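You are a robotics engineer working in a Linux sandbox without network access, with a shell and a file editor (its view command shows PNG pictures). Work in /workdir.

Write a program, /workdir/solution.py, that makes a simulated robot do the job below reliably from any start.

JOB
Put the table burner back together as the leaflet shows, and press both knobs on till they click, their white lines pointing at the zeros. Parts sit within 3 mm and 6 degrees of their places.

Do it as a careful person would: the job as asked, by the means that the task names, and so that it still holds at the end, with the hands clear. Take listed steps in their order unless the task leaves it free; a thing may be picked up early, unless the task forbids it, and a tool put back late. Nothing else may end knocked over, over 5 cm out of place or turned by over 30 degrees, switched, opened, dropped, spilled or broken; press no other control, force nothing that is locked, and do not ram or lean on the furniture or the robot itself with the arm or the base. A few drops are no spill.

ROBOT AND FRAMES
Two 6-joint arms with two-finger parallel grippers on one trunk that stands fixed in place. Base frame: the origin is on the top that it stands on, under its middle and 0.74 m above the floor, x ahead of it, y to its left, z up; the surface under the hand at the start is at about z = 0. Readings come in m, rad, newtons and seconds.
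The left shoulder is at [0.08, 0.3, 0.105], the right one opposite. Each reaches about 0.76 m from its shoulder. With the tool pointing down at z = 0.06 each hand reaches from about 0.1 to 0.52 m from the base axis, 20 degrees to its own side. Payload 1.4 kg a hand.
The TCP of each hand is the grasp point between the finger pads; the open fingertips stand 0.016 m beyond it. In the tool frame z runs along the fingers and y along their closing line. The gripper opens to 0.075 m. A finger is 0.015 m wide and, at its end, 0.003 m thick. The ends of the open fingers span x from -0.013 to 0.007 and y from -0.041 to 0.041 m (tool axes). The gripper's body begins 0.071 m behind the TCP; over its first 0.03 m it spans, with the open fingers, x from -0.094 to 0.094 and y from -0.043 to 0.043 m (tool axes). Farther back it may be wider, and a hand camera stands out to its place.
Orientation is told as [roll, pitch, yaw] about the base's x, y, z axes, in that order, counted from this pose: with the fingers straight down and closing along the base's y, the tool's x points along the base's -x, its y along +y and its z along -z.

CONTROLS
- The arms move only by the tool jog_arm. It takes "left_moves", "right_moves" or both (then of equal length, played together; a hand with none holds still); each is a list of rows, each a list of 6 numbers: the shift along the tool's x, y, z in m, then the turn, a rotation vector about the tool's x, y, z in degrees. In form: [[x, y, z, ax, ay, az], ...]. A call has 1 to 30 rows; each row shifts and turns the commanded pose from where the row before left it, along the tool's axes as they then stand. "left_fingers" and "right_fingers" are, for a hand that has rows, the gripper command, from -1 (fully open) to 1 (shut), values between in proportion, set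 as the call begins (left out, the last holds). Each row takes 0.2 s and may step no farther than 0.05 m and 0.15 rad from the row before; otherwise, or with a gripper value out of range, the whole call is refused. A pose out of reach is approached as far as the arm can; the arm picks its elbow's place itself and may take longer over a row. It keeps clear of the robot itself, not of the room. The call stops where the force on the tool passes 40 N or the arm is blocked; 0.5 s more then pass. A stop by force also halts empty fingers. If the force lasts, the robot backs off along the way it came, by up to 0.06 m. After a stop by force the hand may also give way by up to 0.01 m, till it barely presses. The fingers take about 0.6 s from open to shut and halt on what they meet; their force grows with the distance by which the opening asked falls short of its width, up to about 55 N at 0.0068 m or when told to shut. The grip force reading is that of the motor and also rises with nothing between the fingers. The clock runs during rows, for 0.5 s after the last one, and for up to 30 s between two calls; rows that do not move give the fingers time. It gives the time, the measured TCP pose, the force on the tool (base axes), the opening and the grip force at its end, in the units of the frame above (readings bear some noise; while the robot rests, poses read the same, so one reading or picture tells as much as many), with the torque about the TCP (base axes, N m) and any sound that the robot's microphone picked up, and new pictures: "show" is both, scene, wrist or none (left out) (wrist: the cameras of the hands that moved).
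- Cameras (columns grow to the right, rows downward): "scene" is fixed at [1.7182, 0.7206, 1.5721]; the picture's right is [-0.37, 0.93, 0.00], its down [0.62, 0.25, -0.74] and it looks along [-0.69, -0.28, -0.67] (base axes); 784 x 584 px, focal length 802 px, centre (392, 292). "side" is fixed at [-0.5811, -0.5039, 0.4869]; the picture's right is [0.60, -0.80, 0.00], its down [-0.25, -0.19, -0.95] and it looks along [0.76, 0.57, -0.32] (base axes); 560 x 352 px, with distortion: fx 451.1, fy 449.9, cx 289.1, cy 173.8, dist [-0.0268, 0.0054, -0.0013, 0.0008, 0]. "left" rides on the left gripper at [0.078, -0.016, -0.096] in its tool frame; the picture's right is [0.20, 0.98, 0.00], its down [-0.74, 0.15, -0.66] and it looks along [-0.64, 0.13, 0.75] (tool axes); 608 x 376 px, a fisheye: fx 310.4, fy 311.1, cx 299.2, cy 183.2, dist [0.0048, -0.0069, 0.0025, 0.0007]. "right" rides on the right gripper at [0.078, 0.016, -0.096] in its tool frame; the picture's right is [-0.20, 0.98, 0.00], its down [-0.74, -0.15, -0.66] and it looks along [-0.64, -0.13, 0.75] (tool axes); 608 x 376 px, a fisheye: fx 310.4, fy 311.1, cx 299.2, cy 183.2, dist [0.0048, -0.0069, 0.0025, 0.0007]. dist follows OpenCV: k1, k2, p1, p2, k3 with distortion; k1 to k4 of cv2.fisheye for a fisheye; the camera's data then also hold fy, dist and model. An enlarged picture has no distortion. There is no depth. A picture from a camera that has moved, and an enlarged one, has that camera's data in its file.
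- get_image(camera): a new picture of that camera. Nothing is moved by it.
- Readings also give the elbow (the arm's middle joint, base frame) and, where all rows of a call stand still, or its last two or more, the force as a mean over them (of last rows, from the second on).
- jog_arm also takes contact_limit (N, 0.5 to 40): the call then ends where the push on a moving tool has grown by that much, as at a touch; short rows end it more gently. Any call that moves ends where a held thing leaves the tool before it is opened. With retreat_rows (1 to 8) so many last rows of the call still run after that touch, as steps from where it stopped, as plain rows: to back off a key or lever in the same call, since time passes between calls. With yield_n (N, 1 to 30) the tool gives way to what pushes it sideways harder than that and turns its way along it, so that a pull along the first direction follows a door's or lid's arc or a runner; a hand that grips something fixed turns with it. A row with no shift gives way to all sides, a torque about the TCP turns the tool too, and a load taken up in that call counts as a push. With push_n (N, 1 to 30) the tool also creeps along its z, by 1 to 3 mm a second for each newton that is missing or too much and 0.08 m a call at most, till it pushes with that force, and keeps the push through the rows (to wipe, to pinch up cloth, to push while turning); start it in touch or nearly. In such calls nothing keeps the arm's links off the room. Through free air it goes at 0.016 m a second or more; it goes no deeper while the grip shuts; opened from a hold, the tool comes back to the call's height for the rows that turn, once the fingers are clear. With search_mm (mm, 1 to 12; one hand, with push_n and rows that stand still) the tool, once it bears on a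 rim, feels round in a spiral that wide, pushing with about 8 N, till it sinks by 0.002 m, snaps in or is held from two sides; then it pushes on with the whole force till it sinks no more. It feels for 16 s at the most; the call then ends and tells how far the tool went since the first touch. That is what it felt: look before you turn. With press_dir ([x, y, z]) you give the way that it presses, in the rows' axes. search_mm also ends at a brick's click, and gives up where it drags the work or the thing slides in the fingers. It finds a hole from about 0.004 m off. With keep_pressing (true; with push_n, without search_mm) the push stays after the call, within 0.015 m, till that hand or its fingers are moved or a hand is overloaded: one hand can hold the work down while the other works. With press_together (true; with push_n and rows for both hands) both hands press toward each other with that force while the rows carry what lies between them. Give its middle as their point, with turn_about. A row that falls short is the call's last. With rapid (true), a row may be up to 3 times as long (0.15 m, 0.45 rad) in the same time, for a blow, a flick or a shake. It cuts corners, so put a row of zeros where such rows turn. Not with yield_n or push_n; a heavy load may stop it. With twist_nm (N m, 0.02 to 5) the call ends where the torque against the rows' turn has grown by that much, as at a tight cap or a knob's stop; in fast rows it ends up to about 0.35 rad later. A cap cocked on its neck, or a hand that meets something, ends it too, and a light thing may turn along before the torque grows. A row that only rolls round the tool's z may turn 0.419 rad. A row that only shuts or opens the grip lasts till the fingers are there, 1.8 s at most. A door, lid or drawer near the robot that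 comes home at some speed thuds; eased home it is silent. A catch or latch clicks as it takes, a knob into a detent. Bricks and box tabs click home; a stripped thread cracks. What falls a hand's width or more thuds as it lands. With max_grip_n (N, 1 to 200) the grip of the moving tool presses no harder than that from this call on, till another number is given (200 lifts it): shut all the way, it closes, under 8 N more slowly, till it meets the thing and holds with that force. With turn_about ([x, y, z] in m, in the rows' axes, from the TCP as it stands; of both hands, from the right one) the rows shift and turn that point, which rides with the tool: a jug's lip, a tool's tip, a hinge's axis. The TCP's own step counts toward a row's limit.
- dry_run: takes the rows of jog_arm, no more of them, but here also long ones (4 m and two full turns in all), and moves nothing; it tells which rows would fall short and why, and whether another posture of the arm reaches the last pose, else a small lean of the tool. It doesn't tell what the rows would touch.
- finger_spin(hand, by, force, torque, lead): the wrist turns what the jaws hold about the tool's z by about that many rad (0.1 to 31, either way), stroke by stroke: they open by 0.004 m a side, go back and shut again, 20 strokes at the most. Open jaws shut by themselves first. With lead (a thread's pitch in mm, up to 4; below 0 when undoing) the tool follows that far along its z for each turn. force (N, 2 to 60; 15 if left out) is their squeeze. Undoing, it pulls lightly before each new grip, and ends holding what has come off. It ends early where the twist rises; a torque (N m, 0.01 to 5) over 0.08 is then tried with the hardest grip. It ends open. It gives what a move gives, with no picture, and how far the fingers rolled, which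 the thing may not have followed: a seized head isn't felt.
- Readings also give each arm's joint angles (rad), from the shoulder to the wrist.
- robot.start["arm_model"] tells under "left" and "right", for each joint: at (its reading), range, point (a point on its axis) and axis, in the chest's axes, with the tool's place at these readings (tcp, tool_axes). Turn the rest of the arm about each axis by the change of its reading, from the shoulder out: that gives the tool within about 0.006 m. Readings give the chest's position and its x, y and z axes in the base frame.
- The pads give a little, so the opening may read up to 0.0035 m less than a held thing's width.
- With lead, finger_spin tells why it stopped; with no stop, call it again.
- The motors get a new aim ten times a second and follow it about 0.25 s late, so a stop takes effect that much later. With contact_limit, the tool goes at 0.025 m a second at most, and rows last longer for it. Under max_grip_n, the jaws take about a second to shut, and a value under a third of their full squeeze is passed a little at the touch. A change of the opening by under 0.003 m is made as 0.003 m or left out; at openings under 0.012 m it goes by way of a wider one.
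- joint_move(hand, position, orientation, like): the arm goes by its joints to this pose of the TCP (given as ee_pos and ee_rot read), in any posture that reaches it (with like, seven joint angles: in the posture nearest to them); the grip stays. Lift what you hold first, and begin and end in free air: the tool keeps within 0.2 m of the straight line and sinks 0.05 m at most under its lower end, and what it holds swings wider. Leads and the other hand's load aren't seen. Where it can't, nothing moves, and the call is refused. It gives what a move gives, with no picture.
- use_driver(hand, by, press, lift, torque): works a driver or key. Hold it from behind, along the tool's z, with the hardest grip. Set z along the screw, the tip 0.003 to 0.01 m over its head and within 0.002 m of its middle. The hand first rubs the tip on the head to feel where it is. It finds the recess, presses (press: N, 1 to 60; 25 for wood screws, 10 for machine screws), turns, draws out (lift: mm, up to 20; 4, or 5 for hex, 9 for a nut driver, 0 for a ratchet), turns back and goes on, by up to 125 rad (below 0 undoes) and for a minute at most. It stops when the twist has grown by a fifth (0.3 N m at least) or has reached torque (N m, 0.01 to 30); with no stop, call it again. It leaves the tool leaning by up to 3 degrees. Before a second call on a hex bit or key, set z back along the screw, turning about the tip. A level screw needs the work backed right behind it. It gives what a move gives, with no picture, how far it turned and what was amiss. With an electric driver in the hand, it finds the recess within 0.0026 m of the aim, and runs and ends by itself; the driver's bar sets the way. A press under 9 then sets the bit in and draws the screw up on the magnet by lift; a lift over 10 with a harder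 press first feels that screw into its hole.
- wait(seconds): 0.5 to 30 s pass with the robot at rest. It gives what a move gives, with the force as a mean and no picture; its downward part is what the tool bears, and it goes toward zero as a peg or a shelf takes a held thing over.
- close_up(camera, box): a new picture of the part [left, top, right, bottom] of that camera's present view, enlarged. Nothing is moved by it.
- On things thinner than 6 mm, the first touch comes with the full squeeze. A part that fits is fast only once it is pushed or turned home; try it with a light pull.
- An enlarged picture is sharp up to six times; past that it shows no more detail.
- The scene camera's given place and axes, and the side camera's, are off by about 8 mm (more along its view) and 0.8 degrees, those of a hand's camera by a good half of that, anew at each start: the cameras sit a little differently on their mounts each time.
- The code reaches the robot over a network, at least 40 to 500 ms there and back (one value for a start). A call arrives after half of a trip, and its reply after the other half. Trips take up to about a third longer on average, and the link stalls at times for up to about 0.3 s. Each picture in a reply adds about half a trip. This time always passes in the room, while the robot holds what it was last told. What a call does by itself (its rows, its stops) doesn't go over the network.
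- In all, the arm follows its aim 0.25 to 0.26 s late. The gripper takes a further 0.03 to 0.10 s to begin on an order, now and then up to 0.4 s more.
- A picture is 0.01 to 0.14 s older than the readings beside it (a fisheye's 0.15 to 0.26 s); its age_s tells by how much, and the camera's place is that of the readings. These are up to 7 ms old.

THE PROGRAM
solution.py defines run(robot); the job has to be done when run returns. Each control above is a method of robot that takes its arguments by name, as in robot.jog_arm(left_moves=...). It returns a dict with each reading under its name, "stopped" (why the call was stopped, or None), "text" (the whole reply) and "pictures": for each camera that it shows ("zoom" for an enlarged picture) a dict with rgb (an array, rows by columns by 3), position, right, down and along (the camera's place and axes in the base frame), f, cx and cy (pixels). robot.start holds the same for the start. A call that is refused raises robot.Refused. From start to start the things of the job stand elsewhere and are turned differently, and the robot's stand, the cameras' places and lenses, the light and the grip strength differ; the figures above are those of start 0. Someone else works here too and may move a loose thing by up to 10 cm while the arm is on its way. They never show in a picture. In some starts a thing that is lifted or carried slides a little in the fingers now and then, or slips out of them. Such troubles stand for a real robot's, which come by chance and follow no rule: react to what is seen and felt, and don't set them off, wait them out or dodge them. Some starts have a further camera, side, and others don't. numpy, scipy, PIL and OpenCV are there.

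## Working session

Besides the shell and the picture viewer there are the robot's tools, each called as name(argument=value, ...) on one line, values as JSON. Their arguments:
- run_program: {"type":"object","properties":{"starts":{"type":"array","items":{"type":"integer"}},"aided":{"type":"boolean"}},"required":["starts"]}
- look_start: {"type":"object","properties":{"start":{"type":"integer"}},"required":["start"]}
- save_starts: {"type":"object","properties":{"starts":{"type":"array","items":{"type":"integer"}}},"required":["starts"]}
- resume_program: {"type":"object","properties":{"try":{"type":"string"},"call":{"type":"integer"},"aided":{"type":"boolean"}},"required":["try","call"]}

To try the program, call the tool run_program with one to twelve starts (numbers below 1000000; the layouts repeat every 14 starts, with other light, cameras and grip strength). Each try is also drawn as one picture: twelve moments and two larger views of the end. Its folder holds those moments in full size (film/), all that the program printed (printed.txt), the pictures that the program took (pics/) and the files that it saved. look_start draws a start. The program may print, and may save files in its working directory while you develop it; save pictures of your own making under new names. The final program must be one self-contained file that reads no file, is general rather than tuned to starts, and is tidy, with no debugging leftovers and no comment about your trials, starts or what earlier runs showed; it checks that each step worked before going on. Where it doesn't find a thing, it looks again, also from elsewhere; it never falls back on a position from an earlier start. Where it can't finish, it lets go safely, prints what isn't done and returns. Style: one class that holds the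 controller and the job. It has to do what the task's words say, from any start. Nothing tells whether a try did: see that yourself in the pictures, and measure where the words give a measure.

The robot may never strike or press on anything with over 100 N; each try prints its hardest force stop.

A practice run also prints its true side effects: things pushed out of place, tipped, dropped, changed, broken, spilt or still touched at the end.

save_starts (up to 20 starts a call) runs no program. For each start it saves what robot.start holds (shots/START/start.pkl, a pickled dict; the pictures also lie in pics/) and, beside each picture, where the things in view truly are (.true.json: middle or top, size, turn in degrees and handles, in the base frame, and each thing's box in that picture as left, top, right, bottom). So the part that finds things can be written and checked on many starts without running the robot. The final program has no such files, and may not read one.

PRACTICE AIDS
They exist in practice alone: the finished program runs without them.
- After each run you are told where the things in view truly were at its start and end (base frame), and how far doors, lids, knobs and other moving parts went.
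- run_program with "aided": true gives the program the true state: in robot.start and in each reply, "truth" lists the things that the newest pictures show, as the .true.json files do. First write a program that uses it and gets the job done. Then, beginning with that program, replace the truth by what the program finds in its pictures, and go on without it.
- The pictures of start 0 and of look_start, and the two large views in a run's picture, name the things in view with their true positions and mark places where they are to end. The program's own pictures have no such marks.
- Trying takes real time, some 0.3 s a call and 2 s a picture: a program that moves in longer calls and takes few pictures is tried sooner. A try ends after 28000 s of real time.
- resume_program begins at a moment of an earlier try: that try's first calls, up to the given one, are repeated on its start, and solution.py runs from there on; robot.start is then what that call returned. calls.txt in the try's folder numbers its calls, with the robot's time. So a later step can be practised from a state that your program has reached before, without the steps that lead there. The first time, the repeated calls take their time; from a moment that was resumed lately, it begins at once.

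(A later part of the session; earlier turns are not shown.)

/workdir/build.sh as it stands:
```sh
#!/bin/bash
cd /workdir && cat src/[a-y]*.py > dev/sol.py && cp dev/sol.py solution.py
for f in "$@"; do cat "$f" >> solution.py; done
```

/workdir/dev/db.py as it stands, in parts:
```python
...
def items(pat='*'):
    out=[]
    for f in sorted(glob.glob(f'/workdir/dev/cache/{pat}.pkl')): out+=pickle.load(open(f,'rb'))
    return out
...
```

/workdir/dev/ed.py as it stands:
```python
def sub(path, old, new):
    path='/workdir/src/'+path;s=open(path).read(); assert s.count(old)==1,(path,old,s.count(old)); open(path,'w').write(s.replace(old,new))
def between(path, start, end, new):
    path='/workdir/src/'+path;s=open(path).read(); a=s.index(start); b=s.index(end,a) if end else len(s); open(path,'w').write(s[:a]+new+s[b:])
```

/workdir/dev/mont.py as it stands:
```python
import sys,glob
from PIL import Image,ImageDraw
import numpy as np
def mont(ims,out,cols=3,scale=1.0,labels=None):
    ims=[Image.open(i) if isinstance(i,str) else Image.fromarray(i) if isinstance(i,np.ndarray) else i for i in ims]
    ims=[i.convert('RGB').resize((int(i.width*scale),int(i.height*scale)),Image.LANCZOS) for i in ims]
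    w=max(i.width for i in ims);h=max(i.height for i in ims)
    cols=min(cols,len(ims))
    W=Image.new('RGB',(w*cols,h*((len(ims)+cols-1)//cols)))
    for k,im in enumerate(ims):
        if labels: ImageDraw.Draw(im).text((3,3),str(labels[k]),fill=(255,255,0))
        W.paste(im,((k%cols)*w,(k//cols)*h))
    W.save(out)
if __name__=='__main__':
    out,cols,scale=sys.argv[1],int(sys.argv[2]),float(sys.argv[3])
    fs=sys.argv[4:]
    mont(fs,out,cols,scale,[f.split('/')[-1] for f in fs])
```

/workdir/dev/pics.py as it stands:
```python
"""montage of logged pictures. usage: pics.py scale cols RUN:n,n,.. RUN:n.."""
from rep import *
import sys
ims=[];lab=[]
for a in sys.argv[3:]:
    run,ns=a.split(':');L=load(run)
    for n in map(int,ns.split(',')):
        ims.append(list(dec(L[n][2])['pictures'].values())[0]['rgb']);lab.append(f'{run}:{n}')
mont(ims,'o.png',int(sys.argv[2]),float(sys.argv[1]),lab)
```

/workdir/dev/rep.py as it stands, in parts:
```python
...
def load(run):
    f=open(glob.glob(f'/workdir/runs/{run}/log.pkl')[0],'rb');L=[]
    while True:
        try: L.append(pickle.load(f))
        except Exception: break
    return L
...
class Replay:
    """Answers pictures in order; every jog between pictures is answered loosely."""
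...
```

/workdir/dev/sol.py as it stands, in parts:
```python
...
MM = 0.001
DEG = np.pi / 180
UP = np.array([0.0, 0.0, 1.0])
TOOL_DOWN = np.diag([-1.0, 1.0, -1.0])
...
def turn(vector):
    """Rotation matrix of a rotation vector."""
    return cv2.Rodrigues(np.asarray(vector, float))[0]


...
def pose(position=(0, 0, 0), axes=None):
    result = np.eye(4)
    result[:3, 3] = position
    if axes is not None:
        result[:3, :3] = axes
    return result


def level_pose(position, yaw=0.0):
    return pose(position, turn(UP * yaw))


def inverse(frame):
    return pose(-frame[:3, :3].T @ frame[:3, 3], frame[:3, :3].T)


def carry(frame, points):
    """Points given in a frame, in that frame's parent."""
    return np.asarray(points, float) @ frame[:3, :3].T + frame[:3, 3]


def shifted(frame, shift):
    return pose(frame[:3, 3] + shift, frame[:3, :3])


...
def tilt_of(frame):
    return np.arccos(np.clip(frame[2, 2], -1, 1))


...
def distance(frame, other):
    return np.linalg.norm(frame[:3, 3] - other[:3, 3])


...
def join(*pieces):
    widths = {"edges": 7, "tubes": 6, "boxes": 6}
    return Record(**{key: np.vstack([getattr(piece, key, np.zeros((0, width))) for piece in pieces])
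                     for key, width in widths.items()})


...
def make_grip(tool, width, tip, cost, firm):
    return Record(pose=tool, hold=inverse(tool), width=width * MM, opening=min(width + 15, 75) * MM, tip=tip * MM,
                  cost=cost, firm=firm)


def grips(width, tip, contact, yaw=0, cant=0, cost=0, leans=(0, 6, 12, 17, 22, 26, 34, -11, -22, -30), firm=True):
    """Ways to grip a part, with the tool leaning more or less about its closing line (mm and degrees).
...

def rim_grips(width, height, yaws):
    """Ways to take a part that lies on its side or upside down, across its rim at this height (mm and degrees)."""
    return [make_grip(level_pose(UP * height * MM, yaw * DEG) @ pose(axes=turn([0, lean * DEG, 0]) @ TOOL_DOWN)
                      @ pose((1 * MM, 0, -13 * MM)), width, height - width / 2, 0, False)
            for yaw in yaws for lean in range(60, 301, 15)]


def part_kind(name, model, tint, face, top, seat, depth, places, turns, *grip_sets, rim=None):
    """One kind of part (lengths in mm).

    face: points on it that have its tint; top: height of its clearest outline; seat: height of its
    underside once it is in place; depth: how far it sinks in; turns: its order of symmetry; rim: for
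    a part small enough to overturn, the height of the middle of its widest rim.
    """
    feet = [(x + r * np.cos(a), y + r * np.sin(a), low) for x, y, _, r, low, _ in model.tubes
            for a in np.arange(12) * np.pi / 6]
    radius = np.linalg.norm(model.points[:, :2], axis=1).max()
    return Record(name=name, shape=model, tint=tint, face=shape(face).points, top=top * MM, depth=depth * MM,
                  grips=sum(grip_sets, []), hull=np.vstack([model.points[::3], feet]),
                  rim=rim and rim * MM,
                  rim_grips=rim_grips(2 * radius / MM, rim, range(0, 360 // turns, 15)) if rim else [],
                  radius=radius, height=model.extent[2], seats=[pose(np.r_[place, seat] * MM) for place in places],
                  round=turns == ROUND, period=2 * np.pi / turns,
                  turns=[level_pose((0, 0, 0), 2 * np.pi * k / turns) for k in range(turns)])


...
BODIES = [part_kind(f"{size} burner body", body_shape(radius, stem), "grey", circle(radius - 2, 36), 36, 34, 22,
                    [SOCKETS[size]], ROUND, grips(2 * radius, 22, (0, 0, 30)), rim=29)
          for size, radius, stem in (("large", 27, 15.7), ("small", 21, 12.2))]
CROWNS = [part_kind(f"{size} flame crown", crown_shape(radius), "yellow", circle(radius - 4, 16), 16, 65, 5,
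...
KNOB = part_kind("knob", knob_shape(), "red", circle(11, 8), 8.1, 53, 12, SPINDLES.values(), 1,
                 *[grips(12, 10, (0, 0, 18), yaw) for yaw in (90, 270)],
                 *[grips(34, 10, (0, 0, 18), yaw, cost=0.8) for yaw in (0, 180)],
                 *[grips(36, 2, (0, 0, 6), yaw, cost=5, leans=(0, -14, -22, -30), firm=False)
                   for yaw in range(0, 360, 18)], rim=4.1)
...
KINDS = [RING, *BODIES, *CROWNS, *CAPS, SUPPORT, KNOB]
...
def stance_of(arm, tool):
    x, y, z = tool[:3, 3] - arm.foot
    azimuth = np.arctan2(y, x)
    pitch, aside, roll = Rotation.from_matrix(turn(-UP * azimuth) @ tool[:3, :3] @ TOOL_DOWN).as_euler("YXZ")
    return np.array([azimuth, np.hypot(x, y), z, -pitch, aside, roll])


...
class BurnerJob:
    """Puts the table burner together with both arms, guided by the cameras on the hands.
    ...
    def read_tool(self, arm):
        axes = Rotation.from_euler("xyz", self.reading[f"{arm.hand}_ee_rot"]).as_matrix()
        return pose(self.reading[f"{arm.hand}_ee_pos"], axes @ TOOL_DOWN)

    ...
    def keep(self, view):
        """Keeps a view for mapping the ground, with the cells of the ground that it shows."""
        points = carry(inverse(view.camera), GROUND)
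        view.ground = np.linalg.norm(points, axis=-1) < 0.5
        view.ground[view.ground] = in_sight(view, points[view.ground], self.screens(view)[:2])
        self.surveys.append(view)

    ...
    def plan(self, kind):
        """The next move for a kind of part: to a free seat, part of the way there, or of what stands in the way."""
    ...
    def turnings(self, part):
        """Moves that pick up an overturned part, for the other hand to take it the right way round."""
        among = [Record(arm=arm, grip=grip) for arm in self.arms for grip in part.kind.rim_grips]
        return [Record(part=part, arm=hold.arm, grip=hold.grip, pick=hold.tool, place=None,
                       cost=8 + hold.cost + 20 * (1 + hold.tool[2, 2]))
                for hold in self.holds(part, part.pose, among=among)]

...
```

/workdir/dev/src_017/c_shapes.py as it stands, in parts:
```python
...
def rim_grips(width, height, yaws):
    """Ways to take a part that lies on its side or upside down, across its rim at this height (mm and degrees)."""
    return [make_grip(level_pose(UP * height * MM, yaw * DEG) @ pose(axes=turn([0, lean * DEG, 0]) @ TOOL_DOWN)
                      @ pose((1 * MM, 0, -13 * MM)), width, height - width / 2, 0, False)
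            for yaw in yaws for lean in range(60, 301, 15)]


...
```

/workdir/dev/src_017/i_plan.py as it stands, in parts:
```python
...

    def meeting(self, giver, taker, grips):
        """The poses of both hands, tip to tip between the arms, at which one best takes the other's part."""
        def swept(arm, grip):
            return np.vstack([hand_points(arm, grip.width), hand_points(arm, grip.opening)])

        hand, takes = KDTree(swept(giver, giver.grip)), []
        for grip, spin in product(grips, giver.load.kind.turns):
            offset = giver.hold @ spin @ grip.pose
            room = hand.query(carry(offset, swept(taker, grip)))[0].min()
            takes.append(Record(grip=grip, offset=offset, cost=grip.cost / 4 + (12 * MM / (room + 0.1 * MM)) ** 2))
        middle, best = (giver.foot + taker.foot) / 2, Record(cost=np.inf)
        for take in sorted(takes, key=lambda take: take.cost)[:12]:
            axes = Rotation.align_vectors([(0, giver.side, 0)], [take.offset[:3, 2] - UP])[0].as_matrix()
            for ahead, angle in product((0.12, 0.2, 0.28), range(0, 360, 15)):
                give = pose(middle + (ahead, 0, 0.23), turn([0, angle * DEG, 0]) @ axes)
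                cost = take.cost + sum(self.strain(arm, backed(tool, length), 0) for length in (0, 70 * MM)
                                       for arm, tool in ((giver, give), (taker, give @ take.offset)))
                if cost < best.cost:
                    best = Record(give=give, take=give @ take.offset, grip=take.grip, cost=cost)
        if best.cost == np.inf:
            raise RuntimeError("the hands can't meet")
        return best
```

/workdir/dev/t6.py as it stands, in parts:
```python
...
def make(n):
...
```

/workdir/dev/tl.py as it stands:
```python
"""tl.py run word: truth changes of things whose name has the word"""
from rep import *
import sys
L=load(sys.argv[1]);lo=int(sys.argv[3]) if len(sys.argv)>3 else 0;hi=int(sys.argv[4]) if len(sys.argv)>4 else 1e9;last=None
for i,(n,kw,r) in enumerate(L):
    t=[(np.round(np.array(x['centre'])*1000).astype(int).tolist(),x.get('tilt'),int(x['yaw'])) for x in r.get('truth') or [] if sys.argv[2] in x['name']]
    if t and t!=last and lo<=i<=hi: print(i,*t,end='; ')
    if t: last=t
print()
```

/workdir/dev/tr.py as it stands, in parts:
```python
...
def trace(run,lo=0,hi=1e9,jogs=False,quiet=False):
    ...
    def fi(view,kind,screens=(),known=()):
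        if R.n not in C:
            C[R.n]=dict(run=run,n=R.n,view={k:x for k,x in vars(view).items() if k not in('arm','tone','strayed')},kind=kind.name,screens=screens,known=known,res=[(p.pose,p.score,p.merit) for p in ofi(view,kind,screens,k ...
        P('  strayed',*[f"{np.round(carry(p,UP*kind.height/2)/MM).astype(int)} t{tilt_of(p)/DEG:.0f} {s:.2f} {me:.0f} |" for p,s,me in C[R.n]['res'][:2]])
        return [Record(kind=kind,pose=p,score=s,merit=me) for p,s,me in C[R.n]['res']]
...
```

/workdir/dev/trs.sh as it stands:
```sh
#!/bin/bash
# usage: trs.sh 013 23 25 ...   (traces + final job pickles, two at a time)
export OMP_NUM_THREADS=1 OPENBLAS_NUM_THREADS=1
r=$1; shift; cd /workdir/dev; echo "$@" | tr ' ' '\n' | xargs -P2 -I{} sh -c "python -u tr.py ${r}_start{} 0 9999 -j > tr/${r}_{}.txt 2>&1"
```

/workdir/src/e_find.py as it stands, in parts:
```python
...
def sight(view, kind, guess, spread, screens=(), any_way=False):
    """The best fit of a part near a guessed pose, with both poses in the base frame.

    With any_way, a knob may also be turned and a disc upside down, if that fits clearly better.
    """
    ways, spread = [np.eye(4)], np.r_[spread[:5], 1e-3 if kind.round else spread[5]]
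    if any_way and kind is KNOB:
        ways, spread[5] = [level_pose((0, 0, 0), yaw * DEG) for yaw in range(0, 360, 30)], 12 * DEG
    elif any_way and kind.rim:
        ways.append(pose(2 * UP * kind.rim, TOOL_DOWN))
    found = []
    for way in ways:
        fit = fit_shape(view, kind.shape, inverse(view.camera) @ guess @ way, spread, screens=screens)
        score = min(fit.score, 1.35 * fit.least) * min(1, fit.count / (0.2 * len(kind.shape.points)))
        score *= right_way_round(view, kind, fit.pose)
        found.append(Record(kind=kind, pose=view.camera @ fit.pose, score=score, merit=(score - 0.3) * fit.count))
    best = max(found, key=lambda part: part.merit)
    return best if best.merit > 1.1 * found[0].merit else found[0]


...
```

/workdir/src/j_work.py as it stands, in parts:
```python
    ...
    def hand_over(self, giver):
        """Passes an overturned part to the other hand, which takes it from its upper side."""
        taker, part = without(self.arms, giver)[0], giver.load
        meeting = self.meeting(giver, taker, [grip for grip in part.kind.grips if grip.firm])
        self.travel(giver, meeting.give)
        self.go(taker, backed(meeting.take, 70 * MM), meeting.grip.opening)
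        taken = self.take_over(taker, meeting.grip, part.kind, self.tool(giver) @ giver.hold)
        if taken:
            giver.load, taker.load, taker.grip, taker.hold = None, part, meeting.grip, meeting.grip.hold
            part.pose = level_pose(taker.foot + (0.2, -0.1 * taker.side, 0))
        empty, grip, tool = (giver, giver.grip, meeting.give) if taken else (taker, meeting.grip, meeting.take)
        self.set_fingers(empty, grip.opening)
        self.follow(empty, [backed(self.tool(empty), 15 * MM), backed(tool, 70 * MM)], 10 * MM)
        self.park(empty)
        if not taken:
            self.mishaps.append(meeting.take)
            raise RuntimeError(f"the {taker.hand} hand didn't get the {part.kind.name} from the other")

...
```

```bash
cd /workdir; cp -r src dev/src_018; ./build.sh; cd dev; export OMP_NUM_THREADS=1 OPENBLAS_NUM_THREADS=1; cut -c1-150 t6.log
nohup ./trs.sh 018 3 10 >/dev/null 2>&1 &
cat > odd.py <<'E'
from rep import *
import sys
for run in sys.argv[1:]:
  L=load(run)
  for i,(n,kw,r) in enumerate(L):
    if n=='jog_arm' and ('leant' in r['text'] or 'out of reach' in r['text'] or (r['stopped'] and 'contact_limit' not in kw and 'left the tool' not in r['text'])):
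        print(run,i,(r['stopped'] or '')[:130],[k+str(v)[:60] for k,v in r.items() if 'leant' in k or 'reach' in k or 'hardest' in k])
E
python odd.py 018_start3 018_start10 018_start8 018_start110; python tl.py 018_start3 'large burner body' 168 300 | cut -c1-1500
```

```text
0 drriL9:0.7 drriR9:0.8 laboL0:0.9 smboR12:1.7 lacrL26:4.4 smcrL0:1.0 lacaL0:0.9 smcaR12:1.8 pasuL6:1.0 pasuR0:1.3 knR6:1.1 knL0:1.2 rows 993 11s
1 drriL9:0.7 drriR9:0.8 laboL0:1.3 smboR0:1.1 lacrR11:2.2 smcrL0:0.9 lacaL0:1.4 smcaR0:1.0 pasuR6:1.1 pasuL6:1.3 knL0:0.9 knR14:13.6w>(108,-120,0) knL
2 drriR9:0.7 drriL9:0.8 laboL0:1.4 smboR0:1.2 lacrR12:1.5 smcrL0:0.8 lacaL12:1.6 smcaR0:1.2 pasuL6:0.9 pasuR0:1.1 knL0:1.3 knR22:4.7 rows 1099 11s
3 drriL9:0.7 drriR9:0.8 laboL0:1.5 smboR12:2.0 lacrR0:3.4>(203,-59,0) lacrL0:1.7 smcrL0:0.8 lacaL12:1.6 smcaR11:2.4 pasuL6:1.6 pasuR12:2.1 knL0:1.0 kn
4 drriR9:0.7 drriL9:0.8 laboL0:1.2 smboR0:1.1 lacrR0:1.2 smcrL0:0.8 lacaL0:1.3 smcaR0:0.9 pasuL6:1.0 pasuR6:1.3 knL0:1.3 knR11:4.1w rows 1141 13s
5 drriL9:0.7 drriR9:0.7 laboL0:1.2 smboR0:1.1 lacrR22:3.7 smcrL0:1.2 lacaL0:1.2 smcaR0:1.0 pasuR0:0.9 pasuL0:1.1 knR0:0.9 knL0:1.2 rows 1035 13s
6 drriL9:0.7 drriR9:0.8 laboL0:1.0 smboR11:2.3 lacrR0:0.9 smcrL0:0.9 lacaL0:0.9 smcaR11:2.0 pasuL6:1.0 pasuR6:1.0 knR6:1.7 knL11:4.7w rows 1131 12s
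7 drriR9:0.7 drriL9:0.7 laboL12:1.8 smboR0:1.0 lacrR0:1.3 smcrL11:2.1 lacaL11:1.8 smcaR0:0.9 pasuR6:1.0 pasuL0:2.1 knL0:2.8w knR6:2.9w rows 1111 12s
8 drriL9:0.8 drriR9:0.8 laboL0:1.2 smboR0:1.1 lacrR11:2.1 smcrL0:0.9 lacaL0:1.1 smcaR0:1.0 pasuR6:1.0 pasuL6:1.2 knL0:1.2 knR12:1.7 rows 1123 16s
9 drriL9:0.8 drriR9:0.8 laboL0:3.0>(143,95,0) laboR0:1.0 smboR0:1.1 lacrR0:0.9 smcrL0:1.2 lacaR22:3.9 smcaR0:0.9 pasuR6:1.3 pasuL6:1.3 knR0:1.7 knL0:3
10 drriL9:0.7 drriR9:0.7 laboL0:1.0 smboR0:1.6 lacrR0:3.0>(143,-48,0) lacrL0:1.1 smcrL0:1.2 lacaL0:0.9 smcaR12:1.5 pasuL6:1.2 pasuR6:1.5 knL0:0.9 knR0
11 drriL9:0.7 drriR9:0.8 laboL0:1.2 smboR0:1.1 lacrR11:1.9 smcrL0:0.9 lacaL0:1.1 smcaR0:0.9 pasuR6:1.0 pasuL0:1.0 knL0:0.9 knR22:8.1>(107,-132,0) knL0
12 drriR9:0.7 drriL9:0.8 laboL0:1.1 smboR0:1.2 lacrR12:1.6 smcrL0:0.8 lacaL0:1.1 smcaR0:1.2 pasuR0:1.1 pasuL6:1.2 knL0:1.5 knR0:2.6>(191,-60,0) knL0:1
13 drriR9:0.7 drriL9:0.8 laboL0:1.3 smboR0:1.0 lacrR12:1.5 smcrL0:0.8 lacaL12:1.6 smcaR0:1.0 pasuR0:1.0 pasuL6:1.4 knR17:2.9 knL6:3.1w rows 1070 11s
018_start3 211  ['left hand out of reach, approached as far as the arm canrow 1 (row 1: the arm would meet the other arm; short by 0.0']
018_start3 213  ['left hand out of reach, approached as far as the arm canrow 1 (row 1: the arm would meet the other arm; short by 0.0']
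018_start3 215  ['left hand out of reach, approached as far as the arm canrow 1 (row 1: the arm would meet the other arm; short by 0.0']
018_start3 218  ['left hand out of reach, approached as far as the arm canrow 1 (row 1: the arm would meet the other arm; short by 0.0']
018_start3 244  ['left hand out of reach, approached as far as the arm canrow 1 (row 1: the arm would meet the other arm; short by 0.0']
018_start3 245  ['left hand out of reach, approached as far as the arm canrow 1 (row 1: the arm would meet the other arm; short by 0.0']
018_start3 246  ['left hand out of reach, approached as far as the arm canrow 1 (row 1: the arm would meet the other arm; short by 0.0']
018_start10 776  ["right hand out of reach, approached as far as the arm canrow 4 (row 4: the arm would meet the robot's body; short by "]
018_start10 777  ["right hand out of reach, approached as far as the arm canrow 2 (row 2: the arm would meet the robot's body; short by "]
168 ([284, -320, 45], 104, 58); 169 ([344, -363, 26], 61, -3); 184 ([341, -367, 26], 61, 9); 185 ([335, -370, 25], 61, 18); 203 ([334, -369, 25], 61, 17); 204 ([336, -370, 100], 61, 17); 205 ([391, -110, 164], 49, 125); 206 ([355, -3, 214], 71, 155); 207 ([357, -2, 216], 72, 153); 208 ([351, -12, 209], 72, 162); 209 ([348, -16, 206], 71, 166); 211 ([347, -17, 205], 71, 167); 215 ([347, -18, 205], 71, 167); 216 ([347, -12, 205], 71, 166); 217 ([345, -22, 202], 71, 170); 219 ([356, 2, 215], 72, 154); 221 ([368, -315, 117], 45, 57); 222 ([331, -374, 102], 60, 26); 223 ([334, -371, 91], 61, 27); 225 ([334, -369, 43], 61, 27); 226 ([334, -370, 26], 61, 27); 228 ([336, -368, 26], 61, 26); 238 ([336, -369, 25], 61, 26); 239 ([337, -369, 100], 61, 26); 240 ([324, -79, 173], 50, 141); 241 ([271, -5, 212], 57, 170); 242 ([271, -2, 216],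 57, 170); 243 ([260, -8, 214], 57, 174); 244 ([257, -7, 215], 58, 176); 247 ([268, -2, 216], 57, 171); 249 ([336, -368, 98], 59, 41); 250 ([336, -369, 91], 59, 41); 251 ([335, -369, 91], 59, 41); 252 ([335, -369, 42], 60, 41); 253 ([337, -369, 45], 60, 41); 254 ([335, -370, 26], 61, 42); 255 ([336, -370, 26], 61, 42); 256 ([338, -368, 25], 61, 42); 267 ([338, -369, 97], 61, 42); 268 ([387, -62, 199], 113, -109); 269 ([361, -5, 223], 84, -140); 270 ([359, -3, 227], 84, -141); 282 ([359, -3, 226], 84, -142); 286 ([157, 151, 98], 1, -145); 287 ([157, 153, 88], 0, -145); 289 ([159, 152, 37], 0, -145); 290 ([157, 154, 18], 0, -145); 
```

```bash
cd /workdir/dev; export OMP_NUM_THREADS=1 OPENBLAS_NUM_THREADS=1
cat > u9.py <<'E'
from rep import *
B=lambda s:MM*np.array([(77,-18*s,-131,70),(-21,0,-64,99),(-90,40,-80,70),(-90,-40,-80,70)])
for run in ('018_start3','018_start10','018_start8','017_start6','017_start1'):
    L=load(run);job=BurnerJob(Replay(L));out=[];last=-99
    for i,(n,kw,r) in enumerate(L):
        if n!='jog_arm': continue
        job.reading=r;a,b=[job.read_tool(x) for x in job.arms]
        hit='other arm' in r['text']
        if hit or (distance(a,b)<.07 and min(r['left_finger_force'],r['right_finger_force'])>20 and i>last+10) or (run=='018_start3' and i in(206,207,208,209,242,243)):
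            last=i;p,q=B(1),B(-1);D=np.linalg.norm(carry(a,p[:,:3])[:,None]-carry(b,q[:,:3]),axis=-1)-p[:,3:]-q[:,3]
            ang=tilt_of(inverse(a)@b)/DEG
            if ang<150: out.append(f"{i}{'HIT' if hit else ''} a{ang:.0f} d{D.min()/MM:.0f} {divmod(int(D.argmin()),4)}")
    print(run,out)
E
python u9.py; python pics.py .5 4 018_start3:210,212 018_start10:$(python -c "
from rep import *
L=load('018_start10');print(','.join(str(i) for i in list(range(165,175))+list(range(612,616)) if L[i][0]!='jog_arm'))")
```

```text
018_start3 ['162 a106 d-59 (1, 1)', '206 a43 d214 (0, 3)', '207 a44 d214 (0, 3)', '208 a50 d-100 (1, 3)', '209 a51 d-101 (1, 3)', '211HIT a51 d-101 (1, 3)', '213HIT a51 d-101 (1, 3)', '215HIT a51 d-101 (1, 3)', '218HIT a52 d-100 (1, 3)', '242 a46 d226 (0, 3)', '243 a62 d-92 (1, 3)', '244HIT a64 d-93 (1, 3)', '245HIT a64 d-93 (1, 3)', '246HIT a64 d-93 (1, 3)', '281 a76 d-87 (1, 1)']
018_start10 []
018_start8 ['178 a108 d-61 (1, 1)']
017_start6 ['452 a120 d-42 (1, 1)', '537 a117 d-45 (1, 1)']
017_start1 ['490 a136 d-45 (1, 1)']
```

View /workdir/dev/o.png

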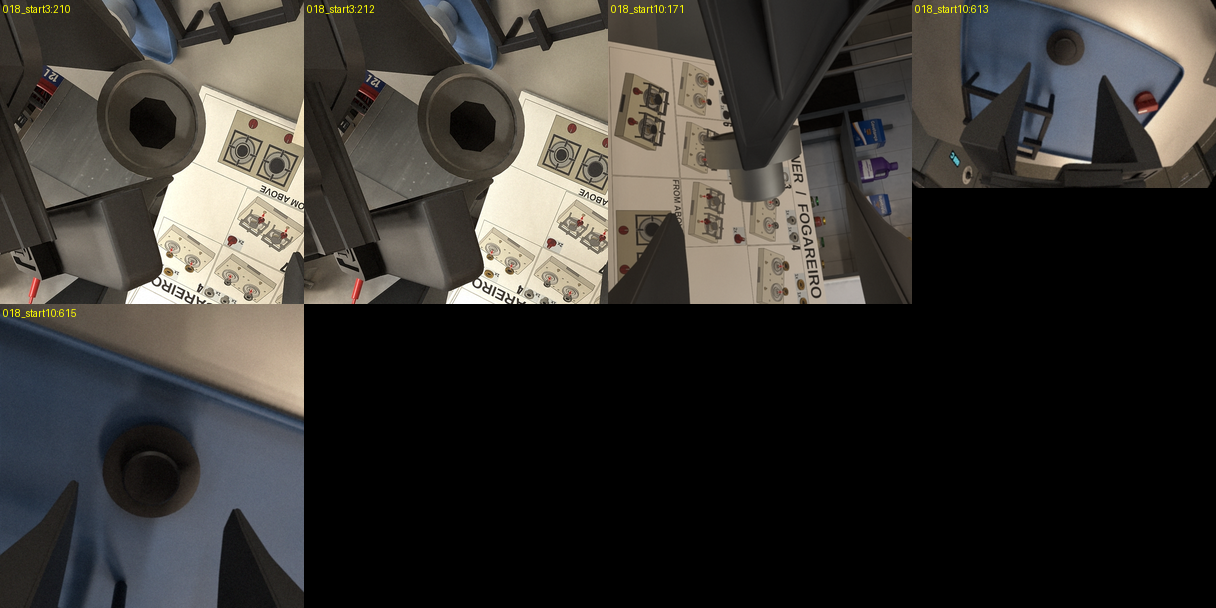

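```bash
cd /workdir/dev; export OMP_NUM_THREADS=1 OPENBLAS_NUM_THREADS=1
cat > e1.py <<'E'
from ed import *
sub('c_shapes.py','range(60, 301, 15)','range(90, 271, 15)')
sub('i_plan.py','''            room = hand.query(carry(offset, swept(taker, grip)))[0].min()
            takes.append(Record(grip=grip, offset=offset, cost=grip.cost / 4 + (12 * MM / (room + 0.1 * MM)) ** 2))
''','''            room = hand.query(carry(offset, swept(taker, grip)))[0].min()
            if tilt_of(offset) > 88 * DEG and room > 3 * MM:
                takes.append(Record(grip=grip, offset=offset, cost=grip.cost / 4 + offset[2, 2] + (12 * MM / room) ** 2))
''')
E
PYTHONPATH=. python e1.py; for i in $(seq 57); do pgrep -f "tr.py 018_start10" >/dev/null || break; sleep 10; done; tail -1 tr/018_10.txt | cut -c1-50;  awk '$1>=603 && $1<=640' tr/018_10.txt | awk '(!/  jog/ && !/  off/ && !/burner 0/)' | cut -c1-170; cat t14.py
```

```text
AttributeError: Can't get local object 'BurnerJob.
"""offline hand-over test"""
from t6 import *
r,job=make(0)
def st(a,t): return (stance_of(a,t)/[DEG,MM,MM,DEG,DEG,DEG]).round().astype(int)
for kind,tilt,yaw in((CAPS[1],180,0),(CAPS[0],180,0),(CROWNS[1],180,0),(BODIES[1],180,0),(BODIES[1],63,0),(BODIES[0],90,0),(KNOB,180,0),(KNOB,128,0),(KNOB,94,90)):
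    t0=time.time();p=[p for p in job.loose if p.kind is kind][0];keep=p.pose
    f=level_pose((0,0,0),np.random.rand()*6)@pose(axes=turn([0,tilt*DEG,0]))@level_pose((0,0,0),yaw*DEG)
    p.pose=shifted(f,keep[:3,3]-UP*carry(f,kind.hull)[:,2].min())
    ms=job.turnings(p);std=job.holds(p,p.pose)
    if not ms: print(kind.name,tilt,'none');p.pose=keep;continue
    m=min(ms,key=lambda m:m.cost);a=m.arm;b=without(job.arms,a)[0];t1=time.time()
    job.approach(a,drawn_back(m.pick,job.hover(kind,m.grip)+.015),m.grip.opening);job.follow(a,[m.pick]);a.load,a.grip,a.hold=p,m.grip,m.grip.hold;job.loose=without(job.loose,p);job.set_fingers(a,m.grip.width)
    try:
        me=job.meeting(a,b,[g for g in kind.grips if g.firm])
        room=KDTree(carry(me.give,hand_points(a,m.grip.width))).query(carry(me.take,hand_points(b,me.grip.width)))[0].min()
        print(kind.name,tilt,'std',len(std),a.hand,f'{m.cost:.1f}',st(a,m.pick),'meet',f'{me.cost:.1f}',st(a,me.give),st(b,me.take),'room',round(room/MM),'w',me.grip.width,f'{t1-t0:.1f}s {time.time()-t1:.1f}s')
        job.travel(a,me.give);job.go(b,backed(me.take,.07),me.grip.opening);job.follow(b,[me.take]);job.follow(a,[backed(me.give,.07)]);a.load=None;job.park(a);job.park(b)
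    except RuntimeError as e: print('  ERR',e)
    a.load=None;p.pose=keep;job.loose.append(p)
```

```bash
cd /workdir/dev; export OMP_NUM_THREADS=1 OPENBLAS_NUM_THREADS=1; pkill -f tr.py; sed -i 's/known=known,res/known=[],res/' tr.py; rm -f cache/fs_018*; nohup ./trs.sh 018 10 >/dev/null 2>&1 &
cd /workdir/dev; cat > e1.py <<'E'
from ed import *
sub('i_plan.py','''                takes.append(Record(grip=grip, offset=offset, cost=grip.cost / 4 + offset[2, 2] + (12 * MM / room) ** 2))
''','''                cost = grip.cost / 4 + offset[2, 2] + (12 * MM / room) ** 2
                takes.append(Record(grip=grip, offset=offset, cost=cost))
''')
E
PYTHONPATH=. python e1.py; cat ../src/[a-y]*.py > sol.py; sed -i 's/(BODIES\[1\],63,0),/(BODIES[1],66,0),(BODIES[1],66,0),(BODIES[0],61,0),(BODIES[0],61,0),(BODIES[0],61,0),(BODIES[0],61,0),/' t14.py; python t14.py | cut -c1-190
```

```text
small burner cap 180 std 0 right 8.4 [ 33 228  20   0   0  61] meet 0.7 [ 68 323 230  85  19 -58] [-66 301 228  85 -21 -32] room 16 w 0.046 0.3s 1.5s
large burner cap 180 std 0 left 8.4 [ 31 217  20   0   0  33] meet 0.4 [-68 323 230  85 -19  58] [ 66 301 228  85  21  32] room 23 w 0.058 0.3s 1.4s
small flame crown 180 std 0 left 8.4 [ 21 287  22   0   0 -92] meet 0.8 [-68 323 230  90 -22  60] [ 66 303 228  90  24  30] room 17 w 0.046 0.2s 1.3s
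small burner body 180 std 0 right 8.5 [ 20 381  24   0   0  96] meet 0.9 [ 56 361 230  90  28   0] [-55 341 231  90 -29  90] room 15 w 0.042 0.3s 1.7s
  ERR the hands can't meet
  ERR the hands can't meet
large burner body 61 std 0 left 11.1 [ 16 378  42  24  17  33] meet 9.3 [-47 410 230  57  -8 -39] [ 45 397 228  57  10 -33] room 6 w 0.054 0.1s 0.7s
large burner body 61 std 0 left 11.2 [ 14 382  42  29   3   6] meet 9.3 [-47 410 230  57  -8 -39] [ 45 397 228  57  10 -33] room 6 w 0.054 0.1s 0.7s
large burner body 61 std 0 left 11.4 [ 15 381  42  27  11  20] meet 9.3 [-47 410 230  57  -8 -39] [ 45 397 228  57  10 -33] room 6 w 0.054 0.1s 0.7s
large burner body 61 none
large burner body 90 std 0 left 9.3 [ 11 380  43  10 -11 -46] meet 2.3 [-47 410 230  67 -11 -44] [ 45 396 228  66  13 -32] room 11 w 0.054 0.2s 1.3s
knob 180 std 0 left 8.4 [ 49 190  38   0   0 -57] meet 2.7 [-56 361 230  89 -25  34] [ 53 332 231  89  29 -94] room 9 w 0.012 0.2s 1.0s
knob 128 std 0 right 9.4 [ 39 163  33 -10   9  74] meet 2.5 [ 56 361 230  73  18  26] [-53 332 234  73 -21  42] room 10 w 0.012 0.2s 0.7s
knob 94 std 0 left 8.5 [ 48 191  35  -1   4 -79] meet 14.4 [-47 410 230  57  -8 -39] [ 45 389 237  57  10 -33] room 5 w 0.034 0.1s 0.2s
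```

```bash
cd /workdir/dev; export OMP_NUM_THREADS=1 OPENBLAS_NUM_THREADS=1
cat > e1.py <<'E'
from ed import *
between('c_shapes.py','def rim_grips','def part_kind','''def rim_grips(width, height, leans, yaws=(0,), cost=0):
    """Ways to take a part that lies on its side or upside down, across its rim at this height (mm and degrees)."""
    return [make_grip(level_pose(UP * height * MM, yaw * DEG) @ pose(axes=turn([0, -lean * DEG, 0]) @ TOOL_DOWN)
                      @ pose((1 * MM, 0, -13 * MM)), width, height - width / 2, cost, False)
            for yaw in yaws for lean in leans]


''')
sub('c_shapes.py','''                  rim=rim and rim * MM,
                  rim_grips=rim_grips(2 * radius / MM, rim, range(0, 360 // turns, 15)) if rim else [],
''','''                  rim=rim and rim * MM, low_grips=low_grips,
''')
sub('c_shapes.py','''    return Record(name=name,''','''    low_grips = rim_grips(2 * radius / MM, rim, range(105, 256, 15), range(0, 360 // turns, 15)) if rim else []
    return Record(name=name,''')
sub('c_shapes.py','''grips(2 * radius, 22, (0, 0, 30)), rim=29)''','''grips(2 * radius, 22, (0, 0, 30)),
                    rim_grips(2 * radius, 29, (-48, -40, 42, 48), cost=8), rim=29)''')
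sub('i_plan.py','part.kind.rim_grips','part.kind.low_grips')
E
PYTHONPATH=. python e1.py; cat ../src/[a-y]*.py > sol.py
cat > t15.py <<'E'
"""plan coverage for toppled parts"""
from t6 import *
def st(a,t): return (stance_of(a,t)/[DEG,MM,MM,DEG,DEG,DEG]).round().astype(int)
for n in map(int,sys.argv[1:]):
  for kind,tilt,yaw in((BODIES[0],61,0),(BODIES[1],66,0),(BODIES[1],90,0),(KNOB,124,0)):
    r,job=make(n);out=[]
    job.loose=[p for p in job.loose if [k is p.kind for k in KINDS].index(True)>=[k is kind for k in KINDS].index(True)]
    p=[p for p in job.loose if p.kind is kind][0];keep=p.pose
    if kind is KNOB: job.loose=[p];job.fitted=[Record(kind=KNOB,seat=KNOB.seats[0])]
    for a in range(0,360,30):
        f=level_pose((0,0,0),a*DEG)@pose(axes=turn([0,tilt*DEG,0]))@level_pose((0,0,0),yaw*DEG)
        p.pose=shifted(f,keep[:3,3]-UP*carry(f,kind.hull)[:,2].min()-carry(f,UP*.012)*[1,1,0])
        try:
            m=job.plan(kind);out.append(('o' if m.part is not p else 'T' if m.place is None else 'r' if m.seat is None else 'D')+f'{m.cost:.0f}')
        except RuntimeError as e: out.append('--');job.loose.append(p)
    print(n,kind.name,tilt,*out,flush=True)
E
timeout 550 python t15.py 0 3;  awk '$1>=603 && $1<=640' tr/018_10.txt | awk '(!/  jog/ && !/  off/ && !/burner 0/)' | cut -c1-170
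```

```text
0 large burner body 61 o11 o11 o11 r11 D6 D2 D2 D4 D1 D2 r11 T14
0 small burner body 66 o11 T13 r14 D8 D5 D4 D2 D4 D6 D7 o11 o11
0 small burner body 90 T9 T10 T10 T10 T10 o11 o11 T12 T12 T10 T9 T9
0 knob 124 T9 T9 T9 T9 T9 T8 T8 T9 T9 T9 T9 T9
3 large burner body 61 o11 o11 o11 D11 D4 D3 D2 D4 D4 D6 r11 T15
3 small burner body 66 o11 T13 r14 D4 D4 D4 D2 D4 D7 D7 o11 o11
3 small burner body 90 T9 T10 T10 T10 T10 r11 r11 r12 T12 T10 T9 T9
3 knob 124 T9 T9 T9 T9 T9 T8 T9 T9 T9 T9 T9 T9
603 PRINT Setback: the small burner cap slipped out of the left hand. 0.77
607   strayed [338 394   4] t170 0.70 43 | [338 394   4] t168 0.70 43 |
610   strayed [336 394   8] t167 0.66 37 | [336 394  10] t167 0.65 36 |
610 PLAN small burner cap left cost 8.8 w46 turning [ 19 291  18   1  -6  67] part [335.9 394.4 8.1] 170
613   aim 0.64 [-0.3 -0.4 0.2] z 14.3 tilt 170
615 PRINT Setback: the small burner cap isn't where it was seen before. 0.44
619   strayed [337 394   5] t171 0.71 44 | [337 394   6] t173 0.70 44 |
622   strayed [336 394   8] t165 0.67 39 | [335 395   9] t169 0.65 38 |
622 PLAN small burner cap left cost 9.5 w46 turning [ 19 290  16   7   1  28] part [337.0 393.5 6.3] 173
625   aim 0.60 [-0.3 0.3 1.1] z 13.4 tilt 173
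627   aim 0.69 [0.6 0.4 3.3] z 16.7 tilt 179
630   picked opening 0.0449
```

```bash
cd /workdir/dev; export OMP_NUM_THREADS=1 OPENBLAS_NUM_THREADS=1
cat > e1.py <<'E'
from ed import *
sub('j_work.py','self.meeting(giver, taker, [grip for grip in part.kind.grips if grip.firm])','self.meeting(giver, taker)')
sub('i_plan.py','def meeting(self, giver, taker, grips):','def meeting(self, giver, taker):')
sub('i_plan.py','''        hand, takes = KDTree(swept(giver, giver.grip)), []
        for grip, spin in product(grips, giver.load.kind.turns):''','''        kind, hand, takes = giver.load.kind, KDTree(swept(giver, giver.grip)), []
        for grip, spin in product([grip for grip in kind.grips if grip.firm], kind.turns):''')
sub('e_find.py','With any_way, a knob may also be turned and a disc upside down,','With any_way, a knob may also be turned and another small part upside down,')
E
PYTHONPATH=. python e1.py; cd ..; ./build.sh; awk 'length>120' solution.py; python -m pyflakes solution.py 2>&1 | head; python -c "import solution"; cp -r src dev/src_019; awk '$1>=765 && $1<=800' dev/tr/018_10.txt | awk '(!/  off/ && !/burner 0/ && (!/  jog/ || ($1>=775 && $1<=778)))' | cut -c1-140
```

```text
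python3.13: No module named pyflakes
766   sits knob True 0.62 [0.1 0.4 -0.6 -1.1 0.1 -0.3]
766 PLAN knob right cost 5.2 w12  [ 44 137  28  -9  -7  36] [ 64 384  80  -3  11 -77] part [159.0 -203.7 13.4] 0
772   aim 0.63 [0.2 0.6 -2.2] z -2.3 tilt 0
774   aim 0.66 [-0.5 -0.5 2.7] z 0.3 tilt 0
775     jog 1  [157.3 -203.8 46.2] F [0.3, -0.2, 1.5] op 0.0267 0.0  
776     jog 4 {'contact_limit': 9} [157.3 -204.9 32.0] F [0.2, 0.3, 0.6] op 0.0267 0.0  ["right hand out of reach, approached as far as the 
777     jog 2 {'contact_limit': 9} [157.4 -205.4 31.5] F [-0.2, 0.4, 1.3] op 0.0267 0.0  ["right hand out of reach, approached as far as the
778     jog 3  [158.5 -203.8 53.5] F [-0.6, -1.3, -0.4] op 0.0267 0.0  
778 PRINT Setback: the fingers didn't get down to the knob. 0.66
778 PLAN knob right cost 3.8 w34 relay [ 46 136  26   0   0 -54] [ 68 256  26   0   0 -17] part [158.0 -203.5 12.6] 0
782   aim 0.68 [0.6 -0.5 -1.8] z -1.2 tilt 0
784   aim 0.64 [-0.4 1.0 0.6] z -0.6 tilt 0
787   picked opening 0.033
796 PLAN knob right cost 1.0 w12  [  69  259   26    0    0 -107] [ 63 385  79   0   0 104] part [155.8 -60.2 11.9] 0
800   aim 0.64 [0.4 -0.6 -1.7] z -2.0 tilt 0
```

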